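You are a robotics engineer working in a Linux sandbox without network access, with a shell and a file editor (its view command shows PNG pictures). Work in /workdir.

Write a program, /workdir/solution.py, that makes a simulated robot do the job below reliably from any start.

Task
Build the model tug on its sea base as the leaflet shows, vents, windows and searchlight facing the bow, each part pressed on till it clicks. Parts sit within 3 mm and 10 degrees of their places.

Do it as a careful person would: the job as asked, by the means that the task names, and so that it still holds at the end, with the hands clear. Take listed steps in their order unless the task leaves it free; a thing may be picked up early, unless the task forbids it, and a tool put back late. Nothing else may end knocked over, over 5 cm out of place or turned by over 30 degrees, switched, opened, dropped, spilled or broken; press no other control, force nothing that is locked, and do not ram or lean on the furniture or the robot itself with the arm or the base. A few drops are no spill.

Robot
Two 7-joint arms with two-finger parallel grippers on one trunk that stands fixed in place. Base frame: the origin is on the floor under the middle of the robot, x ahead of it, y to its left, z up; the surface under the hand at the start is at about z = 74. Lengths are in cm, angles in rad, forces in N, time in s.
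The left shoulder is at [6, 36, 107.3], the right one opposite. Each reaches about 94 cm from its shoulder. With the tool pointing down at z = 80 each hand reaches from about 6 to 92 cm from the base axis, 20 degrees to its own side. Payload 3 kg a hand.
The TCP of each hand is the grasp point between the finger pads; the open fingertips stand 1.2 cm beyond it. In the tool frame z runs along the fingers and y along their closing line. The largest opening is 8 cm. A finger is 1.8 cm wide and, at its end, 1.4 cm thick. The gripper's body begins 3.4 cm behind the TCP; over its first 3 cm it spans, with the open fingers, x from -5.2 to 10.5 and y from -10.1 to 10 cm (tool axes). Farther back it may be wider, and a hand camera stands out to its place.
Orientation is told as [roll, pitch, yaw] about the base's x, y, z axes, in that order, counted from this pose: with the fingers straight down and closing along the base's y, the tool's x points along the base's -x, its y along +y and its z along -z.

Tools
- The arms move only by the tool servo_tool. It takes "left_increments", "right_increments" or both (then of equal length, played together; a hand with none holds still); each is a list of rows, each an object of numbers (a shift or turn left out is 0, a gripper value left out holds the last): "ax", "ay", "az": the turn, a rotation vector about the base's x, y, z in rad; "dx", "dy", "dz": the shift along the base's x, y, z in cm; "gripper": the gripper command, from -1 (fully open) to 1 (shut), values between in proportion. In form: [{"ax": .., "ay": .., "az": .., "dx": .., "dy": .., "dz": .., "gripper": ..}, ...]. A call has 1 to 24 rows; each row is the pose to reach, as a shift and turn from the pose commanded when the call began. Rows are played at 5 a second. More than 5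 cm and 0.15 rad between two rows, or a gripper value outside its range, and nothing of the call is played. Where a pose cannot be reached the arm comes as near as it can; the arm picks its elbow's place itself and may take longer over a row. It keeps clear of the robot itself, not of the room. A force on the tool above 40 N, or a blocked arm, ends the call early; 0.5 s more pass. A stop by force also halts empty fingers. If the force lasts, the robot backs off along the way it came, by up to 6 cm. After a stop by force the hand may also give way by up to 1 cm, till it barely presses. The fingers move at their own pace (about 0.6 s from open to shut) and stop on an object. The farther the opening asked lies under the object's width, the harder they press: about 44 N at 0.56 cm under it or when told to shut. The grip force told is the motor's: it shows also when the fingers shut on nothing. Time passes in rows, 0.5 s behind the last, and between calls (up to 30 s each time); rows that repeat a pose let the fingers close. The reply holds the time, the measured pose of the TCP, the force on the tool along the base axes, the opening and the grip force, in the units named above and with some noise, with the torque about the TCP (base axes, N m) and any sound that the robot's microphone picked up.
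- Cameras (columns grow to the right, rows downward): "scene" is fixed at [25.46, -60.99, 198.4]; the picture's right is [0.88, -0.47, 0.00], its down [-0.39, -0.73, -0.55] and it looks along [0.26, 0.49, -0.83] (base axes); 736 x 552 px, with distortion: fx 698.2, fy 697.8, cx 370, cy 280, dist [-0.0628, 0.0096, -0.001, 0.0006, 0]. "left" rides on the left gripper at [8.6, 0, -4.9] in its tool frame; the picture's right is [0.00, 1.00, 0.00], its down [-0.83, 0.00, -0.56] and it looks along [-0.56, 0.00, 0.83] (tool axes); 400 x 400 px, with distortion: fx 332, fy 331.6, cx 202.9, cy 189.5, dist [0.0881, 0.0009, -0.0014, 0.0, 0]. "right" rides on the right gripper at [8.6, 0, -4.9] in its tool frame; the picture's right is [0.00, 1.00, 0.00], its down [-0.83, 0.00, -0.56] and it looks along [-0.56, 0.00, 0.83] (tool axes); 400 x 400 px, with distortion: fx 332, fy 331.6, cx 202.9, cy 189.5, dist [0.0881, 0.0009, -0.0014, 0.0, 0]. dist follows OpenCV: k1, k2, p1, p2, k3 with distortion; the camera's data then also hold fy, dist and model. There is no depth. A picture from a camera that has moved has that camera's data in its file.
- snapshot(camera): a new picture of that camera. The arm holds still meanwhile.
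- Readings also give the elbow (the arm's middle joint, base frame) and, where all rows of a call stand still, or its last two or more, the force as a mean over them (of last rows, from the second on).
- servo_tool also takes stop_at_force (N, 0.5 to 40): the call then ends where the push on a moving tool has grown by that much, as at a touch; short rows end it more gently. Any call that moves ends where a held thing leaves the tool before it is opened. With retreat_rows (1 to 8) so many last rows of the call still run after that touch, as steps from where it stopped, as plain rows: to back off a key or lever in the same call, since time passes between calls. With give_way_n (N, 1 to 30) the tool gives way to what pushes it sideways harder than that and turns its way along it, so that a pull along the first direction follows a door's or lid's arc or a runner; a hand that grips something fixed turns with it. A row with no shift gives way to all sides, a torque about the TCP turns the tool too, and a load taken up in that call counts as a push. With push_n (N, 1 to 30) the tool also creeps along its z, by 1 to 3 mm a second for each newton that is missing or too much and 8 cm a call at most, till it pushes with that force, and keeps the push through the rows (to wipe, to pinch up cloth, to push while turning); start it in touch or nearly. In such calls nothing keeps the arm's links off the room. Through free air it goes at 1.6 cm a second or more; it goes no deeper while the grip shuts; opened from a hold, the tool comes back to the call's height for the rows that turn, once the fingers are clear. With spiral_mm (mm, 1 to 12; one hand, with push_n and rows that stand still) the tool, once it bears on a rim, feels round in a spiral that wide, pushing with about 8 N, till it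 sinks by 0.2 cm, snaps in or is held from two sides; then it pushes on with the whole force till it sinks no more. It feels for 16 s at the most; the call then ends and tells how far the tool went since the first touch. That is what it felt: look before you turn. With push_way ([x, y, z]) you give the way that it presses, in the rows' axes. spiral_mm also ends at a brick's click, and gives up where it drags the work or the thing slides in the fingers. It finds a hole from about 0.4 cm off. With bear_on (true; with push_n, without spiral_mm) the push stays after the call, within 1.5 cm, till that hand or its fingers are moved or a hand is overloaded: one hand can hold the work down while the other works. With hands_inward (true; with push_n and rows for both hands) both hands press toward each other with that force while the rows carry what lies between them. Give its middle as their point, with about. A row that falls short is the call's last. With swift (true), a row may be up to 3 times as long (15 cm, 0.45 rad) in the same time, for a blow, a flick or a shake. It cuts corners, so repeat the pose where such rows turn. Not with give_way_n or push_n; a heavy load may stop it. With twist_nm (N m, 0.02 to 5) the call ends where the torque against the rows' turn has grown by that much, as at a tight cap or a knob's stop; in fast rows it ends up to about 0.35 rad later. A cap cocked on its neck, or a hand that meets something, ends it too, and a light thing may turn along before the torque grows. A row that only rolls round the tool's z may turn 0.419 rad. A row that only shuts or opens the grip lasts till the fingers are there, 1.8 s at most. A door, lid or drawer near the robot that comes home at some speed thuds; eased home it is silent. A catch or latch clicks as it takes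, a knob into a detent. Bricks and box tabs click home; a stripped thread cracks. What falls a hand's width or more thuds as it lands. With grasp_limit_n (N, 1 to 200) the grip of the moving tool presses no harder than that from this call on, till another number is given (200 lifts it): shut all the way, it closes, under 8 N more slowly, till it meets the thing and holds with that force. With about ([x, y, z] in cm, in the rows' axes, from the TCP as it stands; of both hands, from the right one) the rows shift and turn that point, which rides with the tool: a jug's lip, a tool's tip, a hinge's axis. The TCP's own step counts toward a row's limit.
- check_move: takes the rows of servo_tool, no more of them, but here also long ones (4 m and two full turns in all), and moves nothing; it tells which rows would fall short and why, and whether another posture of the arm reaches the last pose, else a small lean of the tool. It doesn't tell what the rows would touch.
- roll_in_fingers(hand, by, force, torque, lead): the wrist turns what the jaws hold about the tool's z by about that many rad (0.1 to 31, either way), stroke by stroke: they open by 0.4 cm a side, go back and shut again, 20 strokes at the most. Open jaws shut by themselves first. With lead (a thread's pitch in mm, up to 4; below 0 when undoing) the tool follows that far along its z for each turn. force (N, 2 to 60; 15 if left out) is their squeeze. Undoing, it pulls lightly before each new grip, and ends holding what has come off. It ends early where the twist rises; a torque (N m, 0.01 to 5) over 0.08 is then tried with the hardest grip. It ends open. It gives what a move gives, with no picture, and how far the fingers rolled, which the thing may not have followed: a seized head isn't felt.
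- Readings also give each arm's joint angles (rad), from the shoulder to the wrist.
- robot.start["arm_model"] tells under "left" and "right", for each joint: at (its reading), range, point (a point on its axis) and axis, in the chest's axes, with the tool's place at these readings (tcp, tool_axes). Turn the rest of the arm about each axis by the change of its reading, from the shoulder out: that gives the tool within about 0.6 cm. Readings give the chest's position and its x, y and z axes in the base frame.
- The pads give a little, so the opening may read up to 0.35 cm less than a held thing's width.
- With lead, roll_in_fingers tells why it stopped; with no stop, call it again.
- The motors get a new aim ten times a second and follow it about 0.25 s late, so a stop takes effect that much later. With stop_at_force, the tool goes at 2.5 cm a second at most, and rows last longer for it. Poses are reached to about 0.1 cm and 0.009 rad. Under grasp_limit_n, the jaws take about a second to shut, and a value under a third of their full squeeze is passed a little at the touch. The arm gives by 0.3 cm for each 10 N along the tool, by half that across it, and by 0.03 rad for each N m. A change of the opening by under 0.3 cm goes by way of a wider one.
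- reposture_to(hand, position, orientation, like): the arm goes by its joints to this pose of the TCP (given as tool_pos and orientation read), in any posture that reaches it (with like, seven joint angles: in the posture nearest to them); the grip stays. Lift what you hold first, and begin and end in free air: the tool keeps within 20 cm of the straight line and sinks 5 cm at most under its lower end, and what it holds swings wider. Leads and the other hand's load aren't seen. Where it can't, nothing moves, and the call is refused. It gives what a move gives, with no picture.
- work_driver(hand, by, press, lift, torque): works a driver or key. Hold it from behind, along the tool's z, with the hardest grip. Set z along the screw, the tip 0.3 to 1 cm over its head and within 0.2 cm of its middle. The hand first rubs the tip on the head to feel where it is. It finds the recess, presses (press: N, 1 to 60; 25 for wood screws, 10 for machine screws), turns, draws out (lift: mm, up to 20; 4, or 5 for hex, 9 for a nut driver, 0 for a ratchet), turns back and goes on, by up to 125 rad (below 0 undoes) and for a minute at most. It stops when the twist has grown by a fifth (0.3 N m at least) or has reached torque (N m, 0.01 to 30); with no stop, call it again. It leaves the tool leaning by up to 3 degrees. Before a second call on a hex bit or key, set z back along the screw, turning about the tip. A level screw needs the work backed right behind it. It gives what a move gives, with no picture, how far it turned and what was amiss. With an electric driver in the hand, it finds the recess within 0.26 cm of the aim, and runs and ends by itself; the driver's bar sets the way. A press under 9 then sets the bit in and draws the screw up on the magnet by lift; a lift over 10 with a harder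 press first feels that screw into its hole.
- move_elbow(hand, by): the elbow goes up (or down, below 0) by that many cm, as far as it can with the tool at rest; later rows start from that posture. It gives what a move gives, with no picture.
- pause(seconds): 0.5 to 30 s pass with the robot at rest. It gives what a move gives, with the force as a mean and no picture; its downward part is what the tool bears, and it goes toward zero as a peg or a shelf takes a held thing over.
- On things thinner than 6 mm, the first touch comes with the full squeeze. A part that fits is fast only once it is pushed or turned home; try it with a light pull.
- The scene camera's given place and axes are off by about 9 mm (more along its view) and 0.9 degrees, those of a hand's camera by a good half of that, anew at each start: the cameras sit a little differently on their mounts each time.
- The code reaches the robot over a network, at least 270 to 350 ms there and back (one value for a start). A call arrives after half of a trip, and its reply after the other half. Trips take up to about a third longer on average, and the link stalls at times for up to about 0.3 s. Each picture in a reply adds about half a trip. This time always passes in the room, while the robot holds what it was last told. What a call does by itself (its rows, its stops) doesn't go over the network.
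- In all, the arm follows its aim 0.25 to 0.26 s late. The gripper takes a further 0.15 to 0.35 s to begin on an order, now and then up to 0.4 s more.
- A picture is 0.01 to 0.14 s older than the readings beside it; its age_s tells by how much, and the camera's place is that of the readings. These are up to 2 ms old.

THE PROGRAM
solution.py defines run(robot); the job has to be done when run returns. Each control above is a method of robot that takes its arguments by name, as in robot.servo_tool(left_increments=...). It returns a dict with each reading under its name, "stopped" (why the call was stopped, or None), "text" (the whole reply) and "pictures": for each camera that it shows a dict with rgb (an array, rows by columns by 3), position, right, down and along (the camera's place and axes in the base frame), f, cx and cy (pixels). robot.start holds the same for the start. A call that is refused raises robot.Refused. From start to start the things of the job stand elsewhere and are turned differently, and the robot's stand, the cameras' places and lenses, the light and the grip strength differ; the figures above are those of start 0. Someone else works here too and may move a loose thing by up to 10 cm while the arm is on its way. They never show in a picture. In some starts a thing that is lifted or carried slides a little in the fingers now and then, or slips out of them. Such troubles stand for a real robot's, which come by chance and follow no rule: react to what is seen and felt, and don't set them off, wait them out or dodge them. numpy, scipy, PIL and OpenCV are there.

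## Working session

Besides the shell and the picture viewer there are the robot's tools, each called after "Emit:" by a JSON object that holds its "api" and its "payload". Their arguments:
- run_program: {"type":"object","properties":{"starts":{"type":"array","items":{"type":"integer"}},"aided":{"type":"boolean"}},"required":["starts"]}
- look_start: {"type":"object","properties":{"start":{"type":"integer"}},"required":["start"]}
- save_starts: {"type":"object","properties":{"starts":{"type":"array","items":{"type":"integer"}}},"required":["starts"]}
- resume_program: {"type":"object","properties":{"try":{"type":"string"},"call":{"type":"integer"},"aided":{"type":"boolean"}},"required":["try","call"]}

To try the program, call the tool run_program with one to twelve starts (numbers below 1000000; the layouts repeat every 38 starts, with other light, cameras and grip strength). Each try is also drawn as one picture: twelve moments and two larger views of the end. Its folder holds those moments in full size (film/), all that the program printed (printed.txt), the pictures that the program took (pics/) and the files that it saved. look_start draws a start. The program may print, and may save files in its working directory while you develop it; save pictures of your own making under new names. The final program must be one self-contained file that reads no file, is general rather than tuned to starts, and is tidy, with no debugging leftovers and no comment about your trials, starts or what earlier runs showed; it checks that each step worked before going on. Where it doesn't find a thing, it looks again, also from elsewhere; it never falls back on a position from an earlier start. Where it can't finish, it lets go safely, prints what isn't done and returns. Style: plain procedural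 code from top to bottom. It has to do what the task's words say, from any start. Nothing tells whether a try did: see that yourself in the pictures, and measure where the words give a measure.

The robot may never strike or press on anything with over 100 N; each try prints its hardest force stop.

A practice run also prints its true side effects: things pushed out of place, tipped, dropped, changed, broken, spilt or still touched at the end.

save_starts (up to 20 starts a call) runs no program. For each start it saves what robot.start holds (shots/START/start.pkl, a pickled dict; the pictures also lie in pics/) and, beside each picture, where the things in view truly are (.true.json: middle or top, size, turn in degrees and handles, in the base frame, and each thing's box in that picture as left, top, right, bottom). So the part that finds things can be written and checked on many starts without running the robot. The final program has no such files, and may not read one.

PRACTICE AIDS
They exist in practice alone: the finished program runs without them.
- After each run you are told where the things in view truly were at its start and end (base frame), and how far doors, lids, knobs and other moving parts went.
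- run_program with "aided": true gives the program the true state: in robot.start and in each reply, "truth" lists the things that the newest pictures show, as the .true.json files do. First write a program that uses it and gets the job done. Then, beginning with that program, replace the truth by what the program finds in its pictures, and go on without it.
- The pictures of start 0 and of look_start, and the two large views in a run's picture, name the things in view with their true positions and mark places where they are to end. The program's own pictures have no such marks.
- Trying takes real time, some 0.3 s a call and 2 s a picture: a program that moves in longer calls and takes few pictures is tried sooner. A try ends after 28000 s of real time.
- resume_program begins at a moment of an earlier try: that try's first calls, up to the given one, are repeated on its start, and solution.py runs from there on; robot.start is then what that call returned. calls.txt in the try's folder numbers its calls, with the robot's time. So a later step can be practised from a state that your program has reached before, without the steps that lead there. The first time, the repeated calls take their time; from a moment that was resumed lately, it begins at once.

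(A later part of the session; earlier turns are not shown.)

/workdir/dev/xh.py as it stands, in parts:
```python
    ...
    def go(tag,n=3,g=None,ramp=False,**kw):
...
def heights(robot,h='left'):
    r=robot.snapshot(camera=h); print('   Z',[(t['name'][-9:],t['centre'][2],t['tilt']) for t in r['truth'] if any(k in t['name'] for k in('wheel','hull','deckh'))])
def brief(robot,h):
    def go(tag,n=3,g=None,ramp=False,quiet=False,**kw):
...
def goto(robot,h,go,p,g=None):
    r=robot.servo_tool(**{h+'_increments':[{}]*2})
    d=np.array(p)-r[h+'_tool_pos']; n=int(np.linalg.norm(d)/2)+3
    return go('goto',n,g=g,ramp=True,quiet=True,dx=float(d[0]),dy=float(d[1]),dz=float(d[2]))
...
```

```bash
cd /workdir && cat src/g_plan.py; cat dev/tail.py; cat dev/xh.py; cat dev/off.py; cat dev/sum.sh dev/tr.sh; tail -30 solution.py
```

```text
# ---------------------------------------------------------------- planning grips and paths

job = {}     # the boat so far and its pose, the leaflet's pose, the loose parts and the other things on the table
GAP = 1.6    # how much wider than a part the fingers open to take it
RELEASE_GAP = 1.2
TIP_ROOM = 0.2  # how far the fingertips stay over what a part stands on
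REGRIP = 4   # the cost of putting a part down to take it anew
HOVER = 2.0  # the height over its seat from which a part is lined up
PITCHES, ROLLS = np.radians([0, 11, -11, 22, -22, 32, -32, 42, -42]), np.radians([0, 8, -8, 15, -15, 22, -22])


def stands(pose):
    return tilt_of(pose) < 0.45


def scene_without(part=None):
    loose = [(MODELS[p["kind"]], p["pose"]) for p in job["loose"] if p is not part and p["pose"] is not None]
    return [(job["boat"], job["base"]), (MODELS["leaflet"], job["leaflet"]), *loose]


def cloud(model, pose):
    if "cloud" not in model:
        model["cloud"] = np.vstack([model["corners"], skin_of(model, int(200 * model["radius"]))[0]])
    return carry(pose, model["cloud"])


def obstacles(part=None):
    return np.vstack([job["others"], *[cloud(*thing) for thing in scene_without(part)]])


def near(points, place, radius=34):
    return points[np.linalg.norm(points[:, :2] - place[:2], axis=1) < radius]


def gaps(pose, boxes, points):
    """How far each of some boxes, given in a pose's frame, stays from the points and from the table."""
    local = pose[:3, :3].T @ (points - pose[:3, 3]).T
    for axis in (2, 0, 1):
        local = local[:, (local[axis] > boxes[:, 0, axis].min() - 2) & (local[axis] < boxes[:, 1, axis].max() + 2)]
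    x, y, z = (np.maximum(boxes[:, :1, axis] - local[axis], local[axis] - boxes[:, 1:, axis]) for axis in range(3))
    return (np.maximum(np.maximum(x, y), z).min(1, initial=2),
            (boxes * pose[2, :3]).min(1).sum(1) + pose[2, 3] - TABLE_Z)


def clearances(hand, pose, boxes, points):
    """The gaps of some boxes on a tool, followed by those of the forearm's end."""
    along = pose[:3, 2]
    aside = unit(np.cross(along, shoulder(hand) - pose[:3, 3]))
    wrist = pose_of(pose[:3, 3] - WRIST_BACK * along, np.c_[np.cross(aside, along), aside, along])
    return np.hstack([gaps(pose, boxes, points), gaps(wrist, FOREARM_BOXES, points)])


def awkwardness(hand, pose, width, points):
    """The cost of working at a tool pose, and of the way in and out; infinite where the hand cannot."""
    spare, room, boxes = np.inf, np.inf, hand_boxes(width)
    for shift in (0 * UP, -3 * pose[:3, 2], 3 * UP, 9 * UP - 4 * pose[:3, 2]):
        spare = min(spare, reach_to_spare(hand, shifted(pose, shift)))
        if spare < 0.3:
            return np.inf
        apart, above = clearances(hand, shifted(pose, shift), boxes, points)
        room = min(room, apart[:6].min() * 1.5 + 0.6, apart[6:].min(), above[6:].min())
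        if room < -0.5 or above.min() < 0.1:
            return np.inf
    return 0.1 * max(0, 4 - spare) + max(0, 1.5 - spare) + 0.6 * max(0, 1.5 - room) + 8 * max(0, 0.6 - room)


def best_seat(hand, held, kind, seat, width, points):
    """The easiest way to seat a part that lies so in the hand: (cost, its pose on the base)."""
    def cost(place):
        tool = job["base"] @ place @ inverse(held)
        eye = (tool @ rig["mount"][hand])[:3, 3]
        sight = (job["base"] @ place)[:3, 3] + 0.8 * UP - eye
        blind = cast(job["boat"], job["base"], eye, unit(sight)[None])[0][0] < np.linalg.norm(sight)
        return awkwardness(hand, tool, width + RELEASE_GAP, points) + 1.5 * blind

    count = SYMMETRY.get(kind, 1)
    return min(((cost(place), place) for place in (upright(*seat, 2 * np.pi * k / count) for k in range(count))),
               key=first)


def seating_cost(hand, part, grip, width, points, most):
    """What it costs to seat a part by a grip; the mean over its turns as long as its socket has not been seen."""
    turns = np.radians((0, 30, 60)) if part["kind"] in ROUND and not part["socket"] else (0,)
    return np.mean([min(most, best_seat(hand, inverse(grip) @ upright(0, 0, 0, yaw), part["kind"], job["seat"], width,
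                                        points)[0]) for yaw in turns])


def tool_turn(yaw, pitch=0.0, roll=0.0):
    return turn(UP * yaw) @ turn((0, pitch, 0)) @ turn((roll, 0, 0)) @ TOOL_DOWN


def lowest_points(rotation, width):
    """How high the lowest points of the fingers and of the rest of the hand are over the TCP."""
    lowest = (hand_boxes(width) * rotation[2]).min(1).sum(1)
    return np.array([lowest[:6].min(), lowest[6:].min()])


def standing_grips(kind, table=GRIPS):
    """Ways to take a standing part, as (cost, the tool's pose in its frame, width), the plainest first."""
    grips = []
    for (angle, x, z, width, dislike), side, pitch, roll in product(table[kind], (90, -90), PITCHES, ROLLS):
        rotation = tool_turn(np.radians(angle + side), pitch, roll)
        fingers, body = z + lowest_points(rotation, width + GAP)
        raised = max(0, (z - 1.2 if table is PEG_GRIPS else TIP_ROOM) - fingers)
        if raised < (0.3 if table is PEG_GRIPS else 0.8 if width > 3.5 else 0.5) and body + raised > 0.4:
            cost = dislike + 2 * abs(pitch) + (4 if kind == "hull" else 12) * abs(roll)
            grips.append((cost, pose_of((x, 0, z + raised), rotation), width))
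    return sorted(grips, key=first)


def best_release(kind, held, width):
    """How to let a held part go so that it ends most nearly upright, seen from the place on the table:
    (cost, the tool's pose, how far the part falls, the pose in which it comes to rest)."""
    model, releases = MODELS[kind], []
    leans = [*product(np.arange(-50, 51, 5), [0]), *product([0], np.arange(-55, 56, 10))]
    for rotation in [held[:3, :3].T] + [tool_turn(0, *np.radians(lean)) for lean in leans]:
        pose, lean = set_down(model, rotation @ held[:3, :3]), tilt_of(rotation @ TOOL_DOWN)
        tool = pose @ inverse(held)
        fall = max(0, *((0.15, 0.7) - lowest_points(rotation, width + RELEASE_GAP) - tool[2, 3]))
        if lean < 1 and fall < 5:
            rested = tipped_to_rest(model, pose[:3, :3])
            swing = turn_vector(rested @ pose[:3, :3].T)
            unlucky = tipped_to_rest(model, turn(-0.12 * unit(swing)) @ pose[:3, :3])
            cost = 3 * (tilt_of(rested) + tilt_of(unlucky)) + 2 * np.linalg.norm(swing) + fall + 0.5 * lean
            releases.append((cost, shifted(tool, fall * UP), fall, set_down(model, rested)))
    return min(releases, key=first)


def pad_gap(model, grip, side):
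    """How far from the TCP one finger's pad meets a part, by a grip given in the part's frame."""
    pad = carry(grip, [(x, 0, z) for x, z in product(np.linspace(-0.9, 0.9, 13), np.linspace(-0.3, 1.2, 11))])
    eye = carry(grip, (0, 500 * side, 0))
    return 500 - cast(model, np.eye(4), eye, unit(pad - eye))[0].min()


def lying_grips(kind, pose):
    """Ways to take a part that has fallen over; the better they serve to stand it up, the less they cost."""
    model, up, grips = MODELS[kind], pose[2, :3], []
    lines = [line for line in np.eye(3)[:2 + (kind in LONG)] if abs(line @ up) < 0.45]
    if kind in (*ROUND, "vent", "mast") and abs(up[2]) < 0.8:
        lines = [unit(np.cross(up, UP))]
    for line, side, pitch in product(lines, (1, -1), np.radians([0, 24, -24, 38, -38, 50, -50])):
        along = turn(pitch * line) @ unit((line @ up) * line - up)
        rotation = np.c_[np.cross(side * line, along), side * line, along]
        grip = pose_of(np.insert(LYING_GRIPS[kind], 1, 0) - 0.45 * along, rotation)
        fingers = lowest_points(pose[:3, :3] @ rotation, np.ptp(model["corners"] @ line) + GAP)[0]
        grip = shifted(grip, up * max(0, (model["corners"] @ up).min() + TIP_ROOM - grip[:3, 3] @ up - fingers))
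        plus, minus = pad_gap(model, grip, 1), pad_gap(model, grip, -1)
        if 0.3 < plus + minus < 8 - GAP:
            grip = grip @ pose_of((0, (plus - minus) / 2, 0))
            grips.append((best_release(kind, inverse(grip), plus + minus)[0] + 0.5 * abs(pitch), grip, plus + minus))
    return sorted(grips, key=first)


def grips_for(kind, pose):
    return standing_grips(kind) if stands(pose) else lying_grips(kind, pose)


def best_grip(part, pose, grips, points, to_seat=False):
    """The best of some grips for a part at a pose, counting the way to its seat if asked; or None."""
    best = dict(cost=np.inf)
    around = near(np.vstack([points, cloud(MODELS[part["kind"]], pose)]), pose[:3, 3])
    at_seat = near(points, carry(job["base"], job["seat"]))
    for (cost, grip, width), hand in product(grips, HANDS):
        cost += 0.01 * abs(pose[1, 3] - 36 * SIDE[hand])
        cost += sum(2 for other, tool in part["failed"] if other == hand and np.abs(tool - pose @ grip).max() < 0.6)
        if cost < best["cost"]:
            cost += awkwardness(hand, pose @ grip, width + GAP, around)
        if cost < best["cost"] and to_seat:
            cost += seating_cost(hand, part, grip, width, at_seat, REGRIP)
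        if cost < best["cost"]:
            best = dict(cost=cost, hand=hand, grip=grip, width=width)
    return best if best["cost"] < np.inf else None


def plan_drag(part, plan, points):
    """A pose nearby to which a part can be drawn by a grip, and where there is room to take it."""
    model, start, grips = MODELS[part["kind"]], part["pose"], standing_grips(part["kind"])[:40]
    tree, best = cKDTree(near(points, start[:3, 3])), (np.inf, None)
    room = min(1.0, tree.query(cloud(model, start))[0].min() - 0.1)
    for distance, heading, yaw in product((3, 6), np.arange(8) * np.pi / 4, (0, 0.3, -0.3)):
        way = [shifted(start @ upright(0, 0, 0, share * yaw), share * distance * turn(UP * heading)[:, 0])
               for share in (0.5, 1)]
        if all(tree.query(cloud(model, pose))[0].min() > room
               and awkwardness(plan["hand"], pose @ plan["grip"], plan["width"] + GAP, tree.data) < plan["cost"] + 1
               for pose in way):
            taking = best_grip(part, way[1], grips, points) or dict(cost=20 + way[1][0, 3])
            best = min(best, (taking["cost"] + 0.05 * distance + abs(yaw), way[1]), key=first)
    return best[1]


def next_grips(part, stance, points):
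    """The few grips that serve best once a part rests in a stance: (cost, hand, grip, width)."""
    at_seat, suited = near(points, carry(job["base"], job["seat"])), []
    for (cost, grip, width), hand in product(grips_for(part["kind"], stance), HANDS):
        if len(suited) < 8 or cost < suited[-1][0]:
            cost += seating_cost(hand, part, grip, width, at_seat, 20) if stands(stance) else 0
            suited = sorted([*suited, (cost, hand, grip, width)], key=first)[:8]
    return suited


def plan_rest(hand, part, release, stance):
    """A free place on the table, as a pose, where a held part can be let go and taken again a better way; or None."""
    model, points, best = MODELS[part["kind"]], obstacles(part), (np.inf, None)
    suited, tree, places = next_grips(part, stance, points), cKDTree(points[:, :2]), GRID[::8, ::8][job["bare"][::8, ::8]]
    merit = (np.minimum(tree.query(places)[0], model["radius"] + 7)
             - 0.15 * np.linalg.norm(places - (58, 8 * SIDE[hand]), axis=1))
    for _ in range(16):
        place = places[merit.argmax()]
        around = near(points, place)
        for yaw in np.arange(12) * np.pi / 6:
            spot = upright(*place, TABLE_Z, yaw)
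            cost = awkwardness(hand, spot @ release, part["width"] + RELEASE_GAP, around)
            if cost < best[0] and tree.query(cloud(model, spot @ stance)[:, :2])[0].min() > 1.5:
                cost += min([40] + [more + awkwardness(taker, spot @ stance @ grip, width + GAP, around)
                                    for more, taker, grip, width in suited])
                best = min(best, (cost, spot), key=first)
        if not suited or best[0] < suited[0][0] + 1.2:
            break
        merit[np.linalg.norm(places - place, axis=1) < 7] = -np.inf
    return best[1]


def plan_touch(kind, place):
    """How to press on a seated part with the fingertips: the hand, its pose as it touches, and its opening."""
    pose, best = job["base"] @ place, (5, None)
    points = near(obstacles(), pose[:3, 3])
    for pitch, (x, z, width), hand, degrees in product(PITCHES[:5], TOUCHES[kind], HANDS, range(90, 450, 30)):
        cost = 4 * abs(pitch) + 0.3 * (degrees % 90 > 0) + 0.5 * (hand != job["hand"]) + 0.1 * width
        if cost < best[0] and (width == 0 or degrees % 180 == 0):
            rotation = tool_turn(np.radians(degrees), pitch)
            tip = (-0.6 * np.sign(rotation[2, 0]) * (pitch != 0), 0.4 * (kind in ("mast", "roof")), 1.2)
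            tool = pose @ pose_of((x, 0, z) - rotation @ tip, rotation)
            cost += awkwardness(hand, shifted(tool, 0.7 * UP), width, points)
            best = min(best, (cost, (hand, tool, width)), key=first)
    return best[1]


def load_of(hand):
    return next((part for part in job["loose"] if part["held"] is not None and hand == job["hand"]), None)


def travel(hand, goal, width=None):
    """Moves the tool and what it holds up, across and down to a pose, clear of everything."""
    start, points, load = tool_pose(hand), obstacles(), load_of(hand)
    boxes = hand_boxes(max(opening(hand), width or 0))
    if load:
        width = None
        corners = carry(load["held"], MODELS[load["kind"]]["corners"])
        boxes = np.vstack([boxes, [[corners.min(0), corners.max(0)]]])
    best = (0.3, None)
    for rise, bend in product((0, 2, 4, 7, 10, 14, 18, 23), (False, True)):
        ends = [shifted(pose, UP * (max(start[2, 3], goal[2, 3]) + rise - pose[2, 3])) for pose in (start, goal)]
        drawn_in = [shifted(pose, (min(0, 62 - pose[0, 3]), 0, 0)) for pose in ends]
        way = [ends[0], *drawn_in * bend, ends[1]]
        room = 2.0
        for pose in path_through(hand, way, 0.7):
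            room = min(room, clearances(hand, pose, boxes, points).min(), 3 * reach_to_spare(hand, pose) + 2)
            if room <= best[0]:
                break
        best = max(best, (room, way), key=first)
        if room >= 2.0:
            break
    way = best[1]
    return (way is not None and (way[0][2, 3] < start[2, 3] + 0.3 or move(hand, way[0]))
            and move(hand, *way[1:], width=width) and (way[-1][2, 3] < goal[2, 3] + 0.3 or move(hand, goal, pace=0.6)))


# ================================================================ development only
import pickle as _pk, time as _time, traceback as _tb, sys as _sys
np.set_printoptions(precision=2, suppress=True, linewidth=200)
_LOG, _TXT, _DEPTH, _TRUTH, _N = [], [], [0], {}, [0]
_KIND = {'model sea base': 'base', 'model hull': 'hull', 'deckhouse': 'deckhouse', 'wheelhouse': 'wheelhouse', 'wheelhouse roof': 'roof', 'cowl vent': 'vent', 'model smokestack': 'smokestack', 'lifeboat': 'lifeboat', 'model winch': 'winch', 'model mast': 'mast', 'model buoy': 'buoy'}
def _say(*a): _TXT.append(f"{_N[0]:3d} {_T[0]:5.0f} " + " " * _DEPTH[0] + " ".join(str(x) for x in a))
_T = [0.0]
def _p(pose): return "None" if pose is None else f"{pose[:3, 3]} y{np.degrees(yaw_of(pose)):.1f} t{np.degrees(tilt_of(pose)):.1f}"
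def _tool(h, pose): c = coordinates(h, pose); return f"{c[:3]} y{np.degrees(c[3]):.0f} l{np.degrees(c[4:6]).round(0)}"
def _true(kind, pose):
    ts = [t for t in _TRUTH.get("now") or [] if _KIND.get(t["name"]) == kind]
    if not ts or pose is None: return ""
    m = carry(pose, MODELS[kind]["middle"]); t = min(ts, key=lambda t: np.linalg.norm(m - t["centre"])); n = SYMMETRY.get(kind, 1)
    return f"| err {m - t['centre']} y{np.degrees(wrap(n * (yaw_of(pose) - np.radians(t['yaw']))) / n):.1f} tilt {t['tilt']}"
class _Robot:
    def __init__(s, r): s.r = r; s.start = r.start; s.Refused = r.Refused
    def __getattr__(s, name):
        def call(**kw):
            _N[0] += 1
            if _T[0] > _LIMIT: raise TimeoutError("dev limit")
            out = getattr(s.r, name)(**kw)
            _T[0] = out.get("time_s", _T[0])
            if name == "snapshot":
                _TRUTH["now"] = out.get("truth")
                if "heard" in out["text"]: _say("  > snapshot", out["text"][:200])
            if name != "snapshot":
                extra = [l[:150] for l in out["text"].split("\n") if not l.startswith(("left", "right", "time", "chest", "stops so"))]
                h = "left" if "left_increments" in kw or kw.get("hand") == "left" else "right"
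                opts = {k: v for k, v in kw.items() if "increments" not in k and k not in ("push_way", "give_way_n", "like", "position", "orientation")}
                extra = [l for l in extra if not l.startswith("hardest")]
                if extra or out.get("stopped"):
                    _say("  >", name[:5], h[0], opts, out.get(h + "_tool_pos"), "F", out.get(h + "_wrist_force"), "w", out.get(h + "_gripper_width"), out.get("stopped") or "", extra)
            return out
        return call
def _state():
    return dict(base=job.get("base"), leaflet=job.get("leaflet"), built=len(STEPS) - len(job["loose"]), parts=list(job["built"]),
                loose=[{k: v for k, v in p.items() if k != "views"} for p in job["loose"]])
_take = take_view
def take_view(hand):
    v = _take(hand); f = _sys._getframe(2); tag = []
    while f and len(tag) < 3:
        if f.f_code.co_name not in ("look", "wrapped", "look_from", "<listcomp>"): tag.append(f.f_code.co_name)
        f = f.f_back
    _LOG.append(dict(v, tag=" ".join(tag[:1]), call=_N[0], truth=_TRUTH.get("now"), state=_state(), q=rig["reading"][hand + "_joint angles"])); v["n"] = len(_LOG) - 1
    return v
def _wrap(name, before=None, after=None):
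    if name not in globals(): return
    fn = globals()[name]
    def wrapped(*a, **k):
        if before: _say(name, before(*a, **k))
        _DEPTH[0] += 1
        try: out = fn(*a, **k)
        finally: _DEPTH[0] -= 1
        if after:
            text = after(out, *a, **k)
            if text is not None: _say(name, "->", text)
        return out
    globals()[name] = wrapped
_SH = [0, 0]
_wrap("fit_pose", after=lambda o, *a, **k: _SH.__setitem__(0, round(o[1], 2)))
_wrap("settle", after=lambda o, *a, **k: _SH.__setitem__(1, round(o[0], 2)))
_wrap("search", after=lambda o, kind, *a, **k: f"{kind} " + " ".join(f"{c:.2f}{p[:3, 3].round(0)}t{np.degrees(tilt_of(p)):.0f}" for c, p in o[:3]))
_wrap("calibrate", after=lambda o, v: f"{_p(o)} {[(rig['trim'][h][:3, 3], turn_vector(rig['trim'][h]) * 100) for h in HANDS]}")
_wrap("find_leaflet", after=lambda o, *a: _p(o))
_wrap("fit_part", before=lambda kind, *a: f"=========== {kind}", after=lambda o, *a: o)
_wrap("seek", before=lambda part: part["kind"], after=lambda o, part: f"{_p(part['pose'])} {_true(part['kind'], part['pose'])}")
_wrap("grasp", before=lambda part, o, *a: f"{_p(part['pose'])} {o['hand']} cost {o['cost']:.1f} w{o['width']:.2f} {_tool(o['hand'], part['pose'] @ o['grip'])}", after=lambda r, part, o, *a: None if r else f"False w{opening(o['hand'])}")
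_wrap("plan_drag", after=lambda o, *a: _p(o))
_wrap("calibrate_closely", after=lambda o, v: f"{_SH[0]} {_p(job['base'])} {_true('base', job['base'])} {[(rig['trim'][h][:3, 3], turn_vector(rig['trim'][h]) * 100) for h in HANDS]}")
_wrap("touch", after=lambda o, kind, *a: f"{kind} {o if o is None else round(o, 2)} open {open_joints()}")
_wrap("find_boat", after=lambda o, *a: f"{o} {_SH[0]} {_p(job['base'])}")
_wrap("line_up", after=lambda o, h, part: None if o and part["kind"] not in LONG else f"{o} share {_SH[0]}")
_wrap("plan_rest", after=lambda o, *a: _p(o))
_wrap("recheck", after=lambda o, part, v: f"{o} #{v['n']} share {_SH[0]} cert {_SH[1]} {_p(part['pose'])} {_true(part['kind'], part['pose'])}")
_wrap("refit_held", after=lambda o, part, v, *a: f"#{v['n']} share {_SH[0]} w{opening(v['hand'])} {part['held'][:3, 3]} {_true(part['kind'], v['tool'] @ part['held'])}")
_wrap("refit_boat", after=lambda o, vs, *a: f"{o} #{[v['n'] for v in vs]} share {_SH[0]} {_p(job['base'])} {_true('base', job['base'])}")
_wrap("socket_yaw", after=lambda o, part, v, pose: f"#{v['n']} {o if o is None else np.degrees(o).round(1)}")
_wrap("travel", after=lambda o, h, g, *a, **k: None if o else f"FAILED {h} {_tool(h, g)} at {_tool(h, tool_pose(h))}")
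_wrap("move", after=lambda o, h, *g, **k: None if o else f"short {h} {_tool(h, g[-1])} at {_tool(h, tool_pose(h))} q {np.array(rig['reading'][h + '_joint angles'])}")
_wrap("press_on", before=lambda h, part, place: "to " + _tool(h, job["base"] @ place @ inverse(part["held"])), after=lambda o, *a: o)
_wrap("put_down", before=lambda h, part: part["kind"])
_wrap("best_release", after=lambda o, *a: f"cost {o[0]:.1f} lean {np.degrees(tilt_of(o[1][:3, :3] @ TOOL_DOWN)):.0f} fall {o[2]:.1f} lands {np.degrees(tilt_of(o[3])):.0f}" if _sys._getframe(2).f_code.co_name == "put_down" else None)
_wrap("push_down", after=lambda o, h, f: f"{f} z{tool_pose(h)[2, 3]:.2f} {tool_pose(h)[:2, 3]} F{rig['reading'][h + '_wrist_force']} open {open_joints()}")
for _name in globals().get("_EXTRA", ()): _wrap(_name, after=lambda o, *a, **k: o)
# dev drops: the fingers are opened once while a part of these kinds is carried
_lift = pick_up
def pick_up(part, plan):
    ok = _lift(part, plan)
    if ok and _DROPS.get(part["kind"]):
        h = plan["hand"]; how = _DROPS[part["kind"]].pop(0); rng = np.random.default_rng(int(abs(tool_pose(h)[0, 3]) * 100))
        xy = carry(job["base"], how[1])[:2] if len(how) > 1 else plan_rest(h, part, *best_release(part["kind"], part["held"], part["width"])[1::2])[:2, 3]
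        travel(h, tool_at((*xy, 74 + how[0]), rng.uniform(-1, 1), (*rng.uniform(-0.5, 0.5, 2), 0)))
        set_opening(h, 8); set_opening(h, 0); _say("DEV DROP", part["kind"]); return False
    return ok
_run = run
def run(robot):
    try: _run(_Robot(robot))
    except Exception: _say(_tb.format_exc()); print("CRASH")
    finally:
        open("trace.txt", "w").write("\n".join(_TXT) + "\n")
        _pk.dump(dict(log=_LOG, start={k: v for k, v in robot.start.items()}, mount=rig["mount"], trim=rig["trim"], others=job.get("others"), bare=job.get("bare")), open("log.pkl", "wb"))
        print("heard", rig["heard"].count("snap"), "snap", rig["heard"].count("pop"), "pop")
import numpy as np
def mk(robot,h):
    def go(tag,n=3,g=None,ramp=False,**kw):
        row={k:kw.pop(k) for k in list(kw) if k in('dx','dy','dz','ax','ay','az')}
        rows=[{k:v*(min(1,(i+1)/(n-2)) if ramp else 1) for k,v in row.items()} for i in range(n)]
        if g is not None: rows=[dict(r,gripper=g) for r in rows]
        if 'push_n' in kw: kw['push_way']=[0,0,-1]
        try: r=robot.servo_tool(**{h+'_increments':rows},**kw)
        except robot.Refused as e: print(tag,'refused',e); return None,''
        hd=[l for l in r['text'].split('\n') if l.startswith('heard')]
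        print(tag,r[h+'_tool_pos'],np.round(np.degrees(r[h+'_orientation']),1),'F',r[h+'_wrist_force'],'T',r[h+'_torque'],r[h+'_gripper_width'],hd or '',(r['stopped'] or '')[:60])
        return r,' '.join(hd)
    return go
def heights(robot,h='left'):
    r=robot.snapshot(camera=h); print('   Z',[(t['name'][-9:],t['centre'][2],t['tilt']) for t in r['truth'] if any(k in t['name'] for k in('wheel','hull','deckh'))])
def brief(robot,h):
    def go(tag,n=3,g=None,ramp=False,quiet=False,**kw):
        row={k:kw.pop(k) for k in list(kw) if k in('dx','dy','dz','ax','ay','az')}
        rows=[{k:v*(min(1,(i+1)/(n-2)) if ramp else 1) for k,v in row.items()} for i in range(n)]
        if g is not None: rows=[dict(r,gripper=g) for r in rows]
        if 'push_n' in kw: kw['push_way']=[0,0,-1]
        r=robot.servo_tool(**{h+'_increments':rows},**kw)
        hd=' '.join(l[6:] for l in r['text'].split('\n') if l.startswith('heard'))
        line=f"{tag} z{r[h+'_tool_pos'][2]} F{r[h+'_wrist_force']} T{r[h+'_torque']}".replace(', ',' ')
        if hd and quiet and go.last: print('  prev',go.last)
        if hd or not quiet: print(line,hd); go.last=None
        else: go.last=line
        return r,hd
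    go.last=None
    return go
def goto(robot,h,go,p,g=None):
    r=robot.servo_tool(**{h+'_increments':[{}]*2})
    d=np.array(p)-r[h+'_tool_pos']; n=int(np.linalg.norm(d)/2)+3
    return go('goto',n,g=g,ramp=True,quiet=True,dx=float(d[0]),dy=float(d[1]),dz=float(d[2]))
def tools(robot,h):
    go=brief(robot,h)
    def press(top,tag='down',step=0.1):
        for k in range(40):
            r,hd=go(tag,4,dz=-step,quiet=True)
            if r[h+'_wrist_force'][2]>top or 'pop' in hd: break
        print('top',go.last)
    def touch(tag,x,y,z,top=3):
        goto(robot,h,go,(x,y,90),g=1); goto(robot,h,go,(x,y,z+1.2+0.35)); press(top,tag); goto(robot,h,go,(x,y,90))
    return go,press,touch
import pickle,sys,glob,time,os
import numpy as np
np.set_printoptions(precision=3,suppress=True,linewidth=170)
sys.path.insert(0,'/workdir/dev')
from sheet import sheet
for f in sorted(glob.glob('/workdir/src/*.py')): exec(compile(open(f).read(),f,'exec'))
KIND={'model sea base':'base','model hull':'hull','deckhouse':'deckhouse','wheelhouse':'wheelhouse','wheelhouse roof':'roof','cowl vent':'vent','model smokestack':'smokestack','lifeboat':'lifeboat','model winch':'winch','model mast':'mast','model buoy':'buoy'}
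def load(path):
    D=pickle.load(open(path,'rb'))
    rig.update(start=D['start'],mount=D['mount'],trim=D.get('trim') or {h:np.eye(4) for h in HANDS},reading=dict(D['start']),heard=[],table={},pose={})
    T={}
    for v in D['log']:
        for t in v.get('truth') or []:
            if t['name'] in KIND and not any(k==KIND[t['name']] and np.hypot(*(p[:2,3]-t['centre'][:2]))<1 for k,p in T.values()):
                T[len(T)]=(KIND[t['name']],upright(*t['centre'][:2],74,np.radians(t['yaw'])))
    return D['log'],list(T.values())
def flip(im): return np.ascontiguousarray(im[::-1,::-1])
def overlay(v,scene,w=None,at=None,sc=2,others=()):
    im=cv2.resize(np.clip(v['rgb']*1.2,0,255).astype(np.uint8),None,fx=sc,fy=sc,interpolation=cv2.INTER_CUBIC)
    for m,p in scene:
        px=visible_edges(m,p,v,others,2)[1]
        for u in ((px+0.5)*sc-0.5).round().astype(int): im[u[1],u[0]]=(0,255,0)
    if w:
        c=(project(v,at)*sc).clip(w*sc,(400-w)*sc).astype(int); im=im[c[1]-w*sc:c[1]+w*sc,c[0]-w*sc:c[0]+w*sc]
    return flip(im)

def restore(path,n):
    """Sets job/rig to the state at view n of a log."""
    D=pickle.load(open(path,'rb')); st=D['log'][n]['state']
    job.update(base=st['base'],leaflet=st['leaflet'],loose=[dict(p,views=[],failed=p.get('failed',[])) for p in st['loose']],others=D['others'],bare=D['bare'],hand=D['log'][n]['hand'],seat=STEPS[0][2])
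    set_built(st.get('parts',[]))
#!/bin/bash
# sum.sh RUN: one line per part: time, grasps, pushes, touches, put-downs, seeks, pops
for d in runs/$1_start*; do echo "## $d $(tail -2 $d/printed.txt | tr '\n' ' ' | cut -c1-120)"; awk '
/=========== /{if(k)out(); k=$NF; t0=$2; g=p=to=pd=s=po=f=0} {t=$2>0?$2+0:t}
/ grasp \[/{g++} /push_down ->/{p++} /touch ->/{to++} / put_down /{pd++} / seek [a-z]/{s++} /heard:.*pop/{po++} /FAILED|short|above 40|blocked/{f++}
function out(){printf "%s %ds g%d p%d", substr(k,1,5), t-t0, g, p; if(to)printf " t%d",to; if(pd)printf " D%d",pd; if(s)printf " S%d",s; if(po)printf " POP%d",po; if(f)printf " F%d",f; printf " | "}
END{out(); print ""}' <(grep -v "^ *File\|^    [a-z]\|Error" $d/trace.txt); done
#!/bin/bash
# tr.sh RUN FROM_PATTERN COUNT : compact trace
awk -v p="$2" 'index($0,p){f=1} f' runs/$1/trace.txt | sed -e 's/  */ /g' -e "s/'push_n': //; s/ 0* *\]/]/g; s/\[ /[/g; s/the commanded pose is now the measured one//g; s/stopped in row [0-9]* ([a-z]* hand): //g; s/refit_//; s/ -> / /; s/ \[\]$//" | cut -c1-${4:-150} | head -${3:-30}
        if hd or not quiet: print(line,hd); go.last=None
        else: go.last=line
        return r,hd
    go.last=None
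    return go
def goto(robot,h,go,p,g=None):
    r=robot.servo_tool(**{h+'_increments':[{}]*2})
    d=np.array(p)-r[h+'_tool_pos']; n=int(np.linalg.norm(d)/2)+3
    return go('goto',n,g=g,ramp=True,quiet=True,dx=float(d[0]),dy=float(d[1]),dz=float(d[2]))
def tools(robot,h):
    go=brief(robot,h)
    def press(top,tag='down',step=0.1):
        for k in range(40):
            r,hd=go(tag,4,dz=-step,quiet=True)
            if r[h+'_wrist_force'][2]>top or 'pop' in hd: break
        print('top',go.last)
    def touch(tag,x,y,z,top=3):
        goto(robot,h,go,(x,y,90),g=1); goto(robot,h,go,(x,y,z+1.2+0.35)); press(top,tag); goto(robot,h,go,(x,y,90))
    return go,press,touch
def run(robot):
    h='left'; go=brief(robot,h)
    for k in range(12):
        r,hd=go('push',4,push_n=2,give_way_n=1)
        if r['left_tool_pos'][2]<85.67+0.36 or hd: break
    heights(robot)
    go('open',3,g=-0.3); heights(robot)
    go('up',10,ramp=True,dz=2.6); go('shut',3,g=1)
    r=goto(robot,h,go,(64.24,7.18,88.1))
    for k in range(3): go('tip',8,push_n=2,give_way_n=1)
    heights(robot)
```

```bash
cd /workdir && cat runs/023*/printed.txt | cut -c1-200; dev/tr.sh 020_start0 "== roof" 45 190
```

```text
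push z86.14 F[-0.3 0.7 -0.4] T[-0.01 -0.03 -0.02] 
push z86.01 F[-0.1 -1.4 2.1] T[-0.01 0.03 0.03] 
   Z [('odel hull', 78.4, 0), ('deckhouse', 81.0, 0), ('heelhouse', 83.2, 0), ('ouse roof', 85.7, 0)]
open z85.89 F[-0.7 -0.1 -0.3] T[0.01 0.0 0.02] 
   Z [('odel hull', 78.4, 0), ('deckhouse', 81.0, 0), ('heelhouse', 83.2, 0), ('ouse roof', 85.5, 0)]
up z88.56 F[-0.3 -0.9 -0.7] T[0.02 0.02 0.04] 
shut z88.55 F[-0.2 -1.1 0.4] T[0.04 -0.03 -0.04] 
tip z88.02 F[0.4 0.0 1.6] T[-0.02 -0.01 -0.01] 
tip z88.02 F[0.5 -0.1 1.9] T[-0.02 0.0 0.02] 
tip z88.02 F[0.2 0.5 1.3] T[0.06 0.0 -0.04] 
   Z [('odel hull', 78.4, 0), ('deckhouse', 81.0, 0), ('heelhouse', 83.2, 0), ('ouse roof', 85.5, 0)]
211 564 fit_part =========== roof
211 564 grasp [58.8 38.39 74.] y-99.0 t0.0 left cost 0.5 w3.92 [58.8 38.39 75.55] y81 l[11. -2.]
216 580 recheck True #50 share 0.69 cert 0.71 [58.8 38.41 74.] y-99.3 t0.0 | err [0. 0.01 0.02] y-0.3 tilt 0
220 589 held #51 share 0.6 w3.94 [0.15 -0.01 1.47] | err [-0.03 -0.06 -0.04] y0.0 tilt 0
221 592 press_on to [64.51 6.71 85.67] y-194 l[3. 11.]
226 608 held #52 share 0.3 w3.94 [0.15 -0.01 1.47] | err [0.02 -0.05 0.02] y0.6 tilt 1
226 608 boat True #[52] share 0.65 [59.2 6.73 74.] y-13.2 t0.0 | err [-0.12 -0.01 0.05] y-0.2 tilt 0
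229 618 > servo l {2} [64.51, 6.75, 85.75] F [-1.6, 0.3, 2.5] w 3.94 ['heard: snap, pop']
229 618 push_down 2 z85.75 [64.51 6.75] F[-1.6, 0.3, 2.5] open 0
229 618 press_on True
231 622 fit_part True
237 637 push_down 2 z87.77 [64.24 7.18] F[-0.7, 0.4, 2.2] open 1
238 639 touch roof 0.12 open 1
243 653 > servo l {'stop_at_force': 2} [64.06, 6.82, 86.72] F [-0.4, 0.3, 1.5] w 0.01 the force on the tool changed by as much as was asked; the commanded pose now lies on the row's line, as
243 653 move short left [63.99 6.83 86.46] y-13 l[3. 11.] at [64.06 6.82 86.72] y-13 l[2. 11.] q [0.3 0.66 0.18 1.63 -0.08 1.05 0.27]
244 656 push_down 3 z86.67 [64.05 6.84] F[-1.5, 0.1, 2.5] open 1
245 658 touch wheelhouse 0.66 open 1
251 673 push_down 6 z82.85 [53.94 9.3] F[0.2, 0.6, 5.8] open 1
252 675 touch deckhouse 0.05 open 1
258 689 push_down 10 z80.63 [47.9 10.74] F[0.9, -1.3, 8.1] open 1
259 691 touch hull 0.03 open 1
266 711 push_down 3.0 z87.78 [64.19 7.17] F[0.2, 1.3, 2.7] open 1
267 713 touch roof 0.13 open 1
272 728 > servo l {'stop_at_force': 2} [63.87, 6.85, 86.64] F [0.2, 0.1, 0.4] w 0.0 the force on the tool changed by as much as was asked; the commanded pose now lies on the row's line, as f
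272 728 move short left [63.99 6.83 86.46] y-13 l[3. 11.] at [63.87 6.85 86.64] y-13 l[2. 11.] q [0.41 0.65 0.05 1.64 0.02 1.05 0.22]
273 730 push_down 4.5 z86.62 [63.86 6.85] F[0.2, 0.0, 5.3] open 1
274 732 touch wheelhouse 0.61 open 1
280 747 push_down 9.0 z82.86 [53.69 9.02] F[-0.7, 1.0, 10.6] open 1
281 749 touch deckhouse 0.06 open 1
287 764 push_down 15.0 z80.64 [47.95 10.6] F[-1.1, -2.3, 12.7] open 1
288 766 touch hull 0.04 open 1
294 784 push_down 3 z88.71 [60.47 7.66] F[-1.0, 0.7, 3.0] open 1
295 786 touch smokestack 0.08 open 1
301 804 push_down 3 z84.18 [54.56 9.05] F[-2.2, -0.5, 2.9] open 1
302 806 touch lifeboat 0.05 open 1
309 825 push_down 3 z86.71 [57.17 7.43] F[-1.1, 0.5, 3.9] open 1
310 827 touch vent 0.11 open 1
316 841 push_down 3 z86.70 [57.65 9.47] F[-0.4, 0.4, 3.8] open 1
317 843 touch vent 0.1 open 1
322 855 push_down 4.5 z88.68 [60.34 7.53] F[1.2, 0.1, 2.7] open 1
323 857 touch smokestack 0.05 open 1
329 875 push_down 4.5 z84.18 [54.36 9.1] F[0.7, -1.6, 3.1] open 1
330 877 touch lifeboat 0.05 open 1
337 897 push_down 4.5 z86.70 [57.16 7.47] F[0.5, -0.5, 4.3] open 1
338 899 touch vent 0.1 open 1
```

```bash
cd /workdir && cat dev/xh.py > solution.py && cat >> solution.py <<'EOF'
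def run(robot):
    h='left'; go=brief(robot,h)
    for k in range(12):
        r,hd=go('push',4,push_n=2,give_way_n=1)
        if r['left_tool_pos'][2]<85.67+0.36 or hd: break
    go('open',3,g=-0.3); heights(robot)
    go('up',8,ramp=True,dz=1.2); go('narrow',3,g=1-1.8/4)
    for f in (2,2,3,3,4.5,6):
        r,hd=go('tip%g'%f,8,push_n=f,give_way_n=1)
        if hd: break
    heights(robot)
    go('up',8,ramp=True,dz=2.5)
    heights(robot)
EOF
```

```text
(no output)
```

Emit:
{"api": "resume_program", "payload": {"try": "020_start0", "call": 227, "aided": true}}

```text
start 0: the program ran to its end; ended at 620 s after 10 calls; force stops 0; side effects: none; picture: runs/024_start0/film.png
truly, at the start (base frame, cm): model sea base middle [59.3, 6.7, 75.6], turned -13.0 degrees; model hull middle [82.4, 12.9, 76.0], turned -93.0 degrees; deckhouse middle [70.9, 30.2, 75.5], turned -115.0 degrees; wheelhouse middle [52.8, 26.0, 75.5], turned 103.0 degrees; wheelhouse roof middle [58.8, 38.4, 75.1], turned -99.0 degrees; cowl vent middle [83.3, -20.6, 75.9], turned 55.0 degrees; cowl vent middle [42.4, -17.0, 75.9], turned -164.0 degrees; model smokestack middle [88.4, -25.1, 76.9], turned -112.0 degrees; lifeboat middle [75.5, -17.0, 74.6], turned -104.0 degrees; model winch middle [66.3, -15.8, 75.0], turned 32.0 degrees; model mast middle [71.3, -10.1, 78.8], turned -147.0 degrees; model buoy middle [90.8, 40.2, 75.9], turned -47.0 degrees; pointer knob middle [61.2, -35.0, 75.0], turned -55.0 degrees; small green-based valve middle [69.1, -34.1, 77.5], turned -110.0 degrees; pointer knob middle [61.2, -41.6, 75.0], turned -115.0 degrees; small green-based valve middle [69.1, -40.5, 77.5], turned -60.0 degrees
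truly, at the end (base frame, cm): model sea base middle [59.3, 6.7, 75.6], turned -13.0 degrees; model hull middle [59.6, 7.9, 78.4], turned -13.0 degrees; deckhouse middle [59.6, 7.9, 81.0], turned -13.0 degrees; wheelhouse middle [64.4, 6.7, 83.2], turned -13.0 degrees; wheelhouse roof middle [64.4, 6.7, 85.4], turned -13.0 degrees; cowl vent middle [57.7, 9.4, 83.6], turned -10.0 degrees; cowl vent middle [57.2, 7.4, 83.6], turned -13.0 degrees; model smokestack middle [60.5, 7.7, 84.6], turned -103.0 degrees; lifeboat middle [54.6, 9.1, 82.3], turned 167.0 degrees; model winch middle [66.3, -15.8, 75.0], turned 32.0 degrees; model mast middle [71.3, -10.1, 78.8], turned -147.0 degrees; model leaflet middle [98.8, 8.3, 91.3], turned -90.0 degrees; pilot lens middle [61.2, -47.8, 75.1], turned 90.0 degrees; pointer knob middle [61.2, -41.6, 75.0], turned -115.0 degrees; pointer knob middle [61.2, -35.0, 75.0], turned -55.0 degrees; small green-based valve middle [69.1, -46.9, 77.5], turned -85.0 degrees
push z86.14 F[-0.3 0.7 -0.4] T[-0.01 -0.03 -0.02] 
push z86.01 F[-0.1 -1.4 2.1] T[-0.01 0.03 0.03] 
open z85.89 F[-0.2 -0.8 -0.2] T[-0.03 0.0 -0.01] 
   Z [('odel hull', 78.4, 0), ('deckhouse', 81.0, 0), ('heelhouse', 83.2, 0), ('ouse roof', 85.5, 0)]
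up z87.14 F[0.8 0.3 0.1] T[-0.01 -0.04 -0.03] 
narrow z87.14 F[-0.2 0.8 -0.7] T[-0.01 -0.05 0.02] 
tip2 z86.67 F[-0.1 0.8 2.1] T[0.03 -0.03 0.0]  snap
   Z [('odel hull', 78.4, 0), ('deckhouse', 81.0, 0), ('heelhouse', 83.2, 0), ('ouse roof', 85.4, 0)]
up z89.01 F[0.8 0.5 -0.4] T[-0.04 0.02 0.03] 
   Z [('odel hull', 78.4, 0), ('deckhouse', 81.0, 0), ('heelhouse', 83.2, 0), ('ouse roof', 85.4, 0)]
```

```bash
cd /workdir && cat dev/xh.py > solution.py && cat >> solution.py <<'EOF'
def run(robot):
    h='left'; go=brief(robot,h)
    r,hd=go('weak',4,g=1,grasp_limit_n=2); print(r['left_gripper_force'],r['left_gripper_width']); heights(robot)
    for k in range(3):
        r,hd=go('push',10,push_n=2,give_way_n=1); print(r['left_gripper_force'],r['left_gripper_width'])
        if hd: break
    heights(robot)
    for f in (2,3,4,5,6):
        r,hd=go('push%g'%f,10,push_n=f,give_way_n=1)
    heights(robot)
EOF
```

```text
(no output)
```

Emit:
{"api": "resume_program", "payload": {"try": "020_start0", "call": 227, "aided": true}}

```text
start 0: the program ran to its end; ended at 631 s after 12 calls; force stops 0; side effects: wj tug roof is still touched; picture: runs/025_start0/film.png
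truly, at the start (base frame, cm): model sea base middle [59.3, 6.7, 75.6], turned -13.0 degrees; model hull middle [82.4, 12.9, 76.0], turned -93.0 degrees; deckhouse middle [70.9, 30.2, 75.5], turned -115.0 degrees; wheelhouse middle [52.8, 26.0, 75.5], turned 103.0 degrees; wheelhouse roof middle [58.8, 38.4, 75.1], turned -99.0 degrees; cowl vent middle [83.3, -20.6, 75.9], turned 55.0 degrees; cowl vent middle [42.4, -17.0, 75.9], turned -164.0 degrees; model smokestack middle [88.4, -25.1, 76.9], turned -112.0 degrees; lifeboat middle [75.5, -17.0, 74.6], turned -104.0 degrees; model winch middle [66.3, -15.8, 75.0], turned 32.0 degrees; model mast middle [71.3, -10.1, 78.8], turned -147.0 degrees; model buoy middle [90.8, 40.2, 75.9], turned -47.0 degrees; pointer knob middle [61.2, -35.0, 75.0], turned -55.0 degrees; small green-based valve middle [69.1, -34.1, 77.5], turned -110.0 degrees; pointer knob middle [61.2, -41.6, 75.0], turned -115.0 degrees; small green-based valve middle [69.1, -40.5, 77.5], turned -60.0 degrees
truly, at the end (base frame, cm): model sea base middle [59.3, 6.7, 75.6], turned -13.0 degrees; model hull middle [59.6, 7.9, 78.4], turned -13.0 degrees; deckhouse middle [59.6, 7.9, 81.0], turned -13.0 degrees; wheelhouse middle [64.5, 6.8, 83.2], turned -13.0 degrees; wheelhouse roof middle [64.5, 6.8, 85.4], turned -14.0 degrees; cowl vent middle [57.7, 9.4, 83.6], turned -10.0 degrees; cowl vent middle [57.2, 7.4, 83.6], turned -13.0 degrees; model smokestack middle [60.6, 7.7, 84.6], turned -103.0 degrees; lifeboat middle [54.6, 9.1, 82.3], turned 167.0 degrees; model winch middle [66.3, -15.8, 75.0], turned 32.0 degrees; model mast middle [71.3, -10.1, 78.8], turned -147.0 degrees; model buoy middle [90.8, 40.2, 75.9], turned -47.0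 degrees; model leaflet middle [98.8, 8.3, 91.3], turned -90.0 degrees; pilot lens middle [61.2, -47.8, 75.1], turned 90.0 degrees; pointer knob middle [61.2, -41.6, 75.0], turned -115.0 degrees; pointer knob middle [61.2, -35.0, 75.0], turned -55.0 degrees
weak z86.48 F[-0.3 0.7 -0.4] T[-0.01 -0.03 -0.02] 
5.7 3.98
   Z [('odel hull', 78.4, 0), ('deckhouse', 81.0, 0), ('heelhouse', 83.2, 0), ('ouse roof', 86.2, 0)]
push z86.2 F[0.6 0.4 2.8] T[-0.02 0.0 -0.02] 
5.3 3.98
push z86.21 F[-0.8 -0.2 1.1] T[0.0 0.0 0.01] 
5.2 3.98
push z86.2 F[-0.3 0.0 2.5] T[0.0 0.02 0.03] 
5.8 3.98
   Z [('odel hull', 78.4, 0), ('deckhouse', 81.0, 0), ('heelhouse', 83.2, 0), ('ouse roof', 85.9, 0)]
push2 z86.2 F[-0.2 0.2 2.8] T[-0.02 0.04 -0.03] 
push3 z86.2 F[-1.1 0.3 3.3] T[0.02 0.0 0.01] 
push4 z86.03 F[-1.4 -1.3 2.6] T[-0.02 0.04 0.0] 
push5 z85.67 F[-2.3 0.2 5.1] T[0.02 0.03 -0.03]  snap, pop
push6 z85.66 F[0.4 -0.9 5.8] T[-0.01 0.02 0.01] 
   Z [('odel hull', 78.4, 0), ('deckhouse', 81.0, 0), ('heelhouse', 83.2, 0), ('ouse roof', 85.4, 0)]
```

```bash
cd /workdir && cat dev/xh.py > solution.py && cat >> solution.py <<'EOF'
def run(robot):
    h='left'; go=brief(robot,h)
    r,_=go('at',2); home=np.array(r['left_tool_pos'])
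    for off in ((0,0),(0,0.07),(0,0.14),(0,0.21),(0,-0.07),(0,-0.14),(0.07,0.05),(0.14,0.05),(-0.07,0.05),(-0.14,0.05),(-0.21,0.05)):
        r,_=goto(robot,h,go,home+(*off,0))
        d=85.94-r['left_tool_pos'][2]
        rows=[{'dz':float(d*min(1,(i+1)/14))} for i in range(16)]
        r=robot.servo_tool(left_increments=rows,give_way_n=1,stop_at_force=3)
        print(off,np.round(np.array(r['left_tool_pos'])-(*home[:2],85.67),2),r['left_wrist_force'],(r['stopped'] or '')[:20],[l for l in r['text'].split('\n') if l.startswith('heard')])
        go('up',6,ramp=True,quiet=True,dz=float(home[2]-r['left_tool_pos'][2]))
    heights(robot)
    goto(robot,h,go,home+(0,0,3))
    for n in (1,1,2,2,3,4,6):
        go('free%d'%n,n,push_n=2,give_way_n=1)
EOF
```

```text
(no output)
```

Emit:
{"api": "resume_program", "payload": {"try": "020_start0", "call": 227, "aided": true}}

```text
start 0: the program ran to its end; ended at 714 s after 55 calls; force stops 0; side effects: wj tug roof is still touched; picture: runs/026_start0/film.png
truly, at the start (base frame, cm): model sea base middle [59.3, 6.7, 75.6], turned -13.0 degrees; model hull middle [82.4, 12.9, 76.0], turned -93.0 degrees; deckhouse middle [70.9, 30.2, 75.5], turned -115.0 degrees; wheelhouse middle [52.8, 26.0, 75.5], turned 103.0 degrees; wheelhouse roof middle [58.8, 38.4, 75.1], turned -99.0 degrees; cowl vent middle [83.3, -20.6, 75.9], turned 55.0 degrees; cowl vent middle [42.4, -17.0, 75.9], turned -164.0 degrees; model smokestack middle [88.4, -25.1, 76.9], turned -112.0 degrees; lifeboat middle [75.5, -17.0, 74.6], turned -104.0 degrees; model winch middle [66.3, -15.8, 75.0], turned 32.0 degrees; model mast middle [71.3, -10.1, 78.8], turned -147.0 degrees; model buoy middle [90.8, 40.2,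 75.9], turned -47.0 degrees; pointer knob middle [61.2, -35.0, 75.0], turned -55.0 degrees; small green-based valve middle [69.1, -34.1, 77.5], turned -110.0 degrees; pointer knob middle [61.2, -41.6, 75.0], turned -115.0 degrees; small green-based valve middle [69.1, -40.5, 77.5], turned -60.0 degrees
truly, at the end (base frame, cm): model sea base middle [59.3, 6.7, 75.6], turned -13.0 degrees; model hull middle [59.6, 7.9, 78.4], turned -13.0 degrees; deckhouse middle [59.6, 7.9, 81.0], turned -13.0 degrees; wheelhouse middle [64.4, 6.7, 83.2], turned -13.0 degrees; wheelhouse roof middle [64.4, 6.8, 87.6], turned -14.0 degrees; cowl vent middle [57.7, 9.4, 83.6], turned -10.0 degrees; cowl vent middle [57.2, 7.4, 83.6], turned -13.0 degrees; model smokestack middle [60.5, 7.7, 84.6], turned -103.0 degrees; lifeboat middle [54.6, 9.1, 82.3], turned 167.0 degrees; model winch middle [66.3, -15.8, 75.0], turned 32.0 degrees; model mast middle [71.3, -10.1, 78.8], turned -147.0 degrees; model leaflet middle [98.8, 8.3, 91.3], turned -90.0 degrees; pilot lens middle [61.2, -47.8, 75.1], turned 90.0 degrees; pointer knob middle [61.2, -41.6, 75.0], turned -115.0 degrees; pointer knob middle [61.2, -35.0, 75.0], turned -55.0 degrees; small green-based valve middle [69.1, -46.9, 77.5], turned -85.0 degrees
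at z86.5 F[-0.1 0.4 -1.1] T[0.02 0.02 -0.04] 
(0, 0) [ 0.05 -0.02  0.43] [-0.8, -1.3, 0.3]  []
(0, 0.07) [-0.11 -0.06  0.3 ] [1.1, -1.7, 1.6]  []
(0, 0.14) [0.   0.18 0.53] [0.3, 0.2, 1.1]  []
(0, 0.21) [-0.03  0.23  0.53] [-0.4, 0.4, 0.7]  []
(0, -0.07) [ 0.02 -0.05  0.37] [-0.7, -1.3, 0.5]  []
(0, -0.14) [-0.03 -0.16  0.29] [0.1, -0.1, 0.1]  []
(0.07, 0.05) [-0.04  0.1   0.5 ] [0.4, -0.6, 1.1]  []
(0.14, 0.05) [0.14 0.06 0.53] [-1.2, -0.3, 0.3] stopped in row 9 (le []
(-0.07, 0.05) [-0.08  0.    0.4 ] [-0.2, -1.1, 1.3] stopped in row 15 (l []
(-0.14, 0.05) [-0.12 -0.07  0.34] [-0.1, 0.3, 0.0]  []
(-0.21, 0.05) [-0.24  0.16  0.5 ] [-0.2, 0.6, 0.8]  []
   Z [('odel hull', 78.4, 0), ('deckhouse', 81.0, 0), ('heelhouse', 83.2, 0), ('ouse roof', 86.1, 0)]
free1 z89.46 F[0.6 -1.0 -0.4] T[-0.01 -0.04 -0.01] 
free1 z89.33 F[-0.5 0.4 -0.6] T[0.01 0.02 0.01] 
free2 z89.21 F[0.1 0.7 0.4] T[0.02 -0.03 -0.04] 
free2 z88.99 F[0.0 -0.1 0.5] T[0.01 0.0 -0.01] 
free3 z88.73 F[1.1 0.0 0.6] T[-0.02 0.01 -0.03] 
free4 z88.37 F[-0.8 0.4 -0.3] T[0.01 0.01 0.02] 
free6 z87.88 F[0.2 0.3 0.0] T[-0.03 -0.01 0.0]
```

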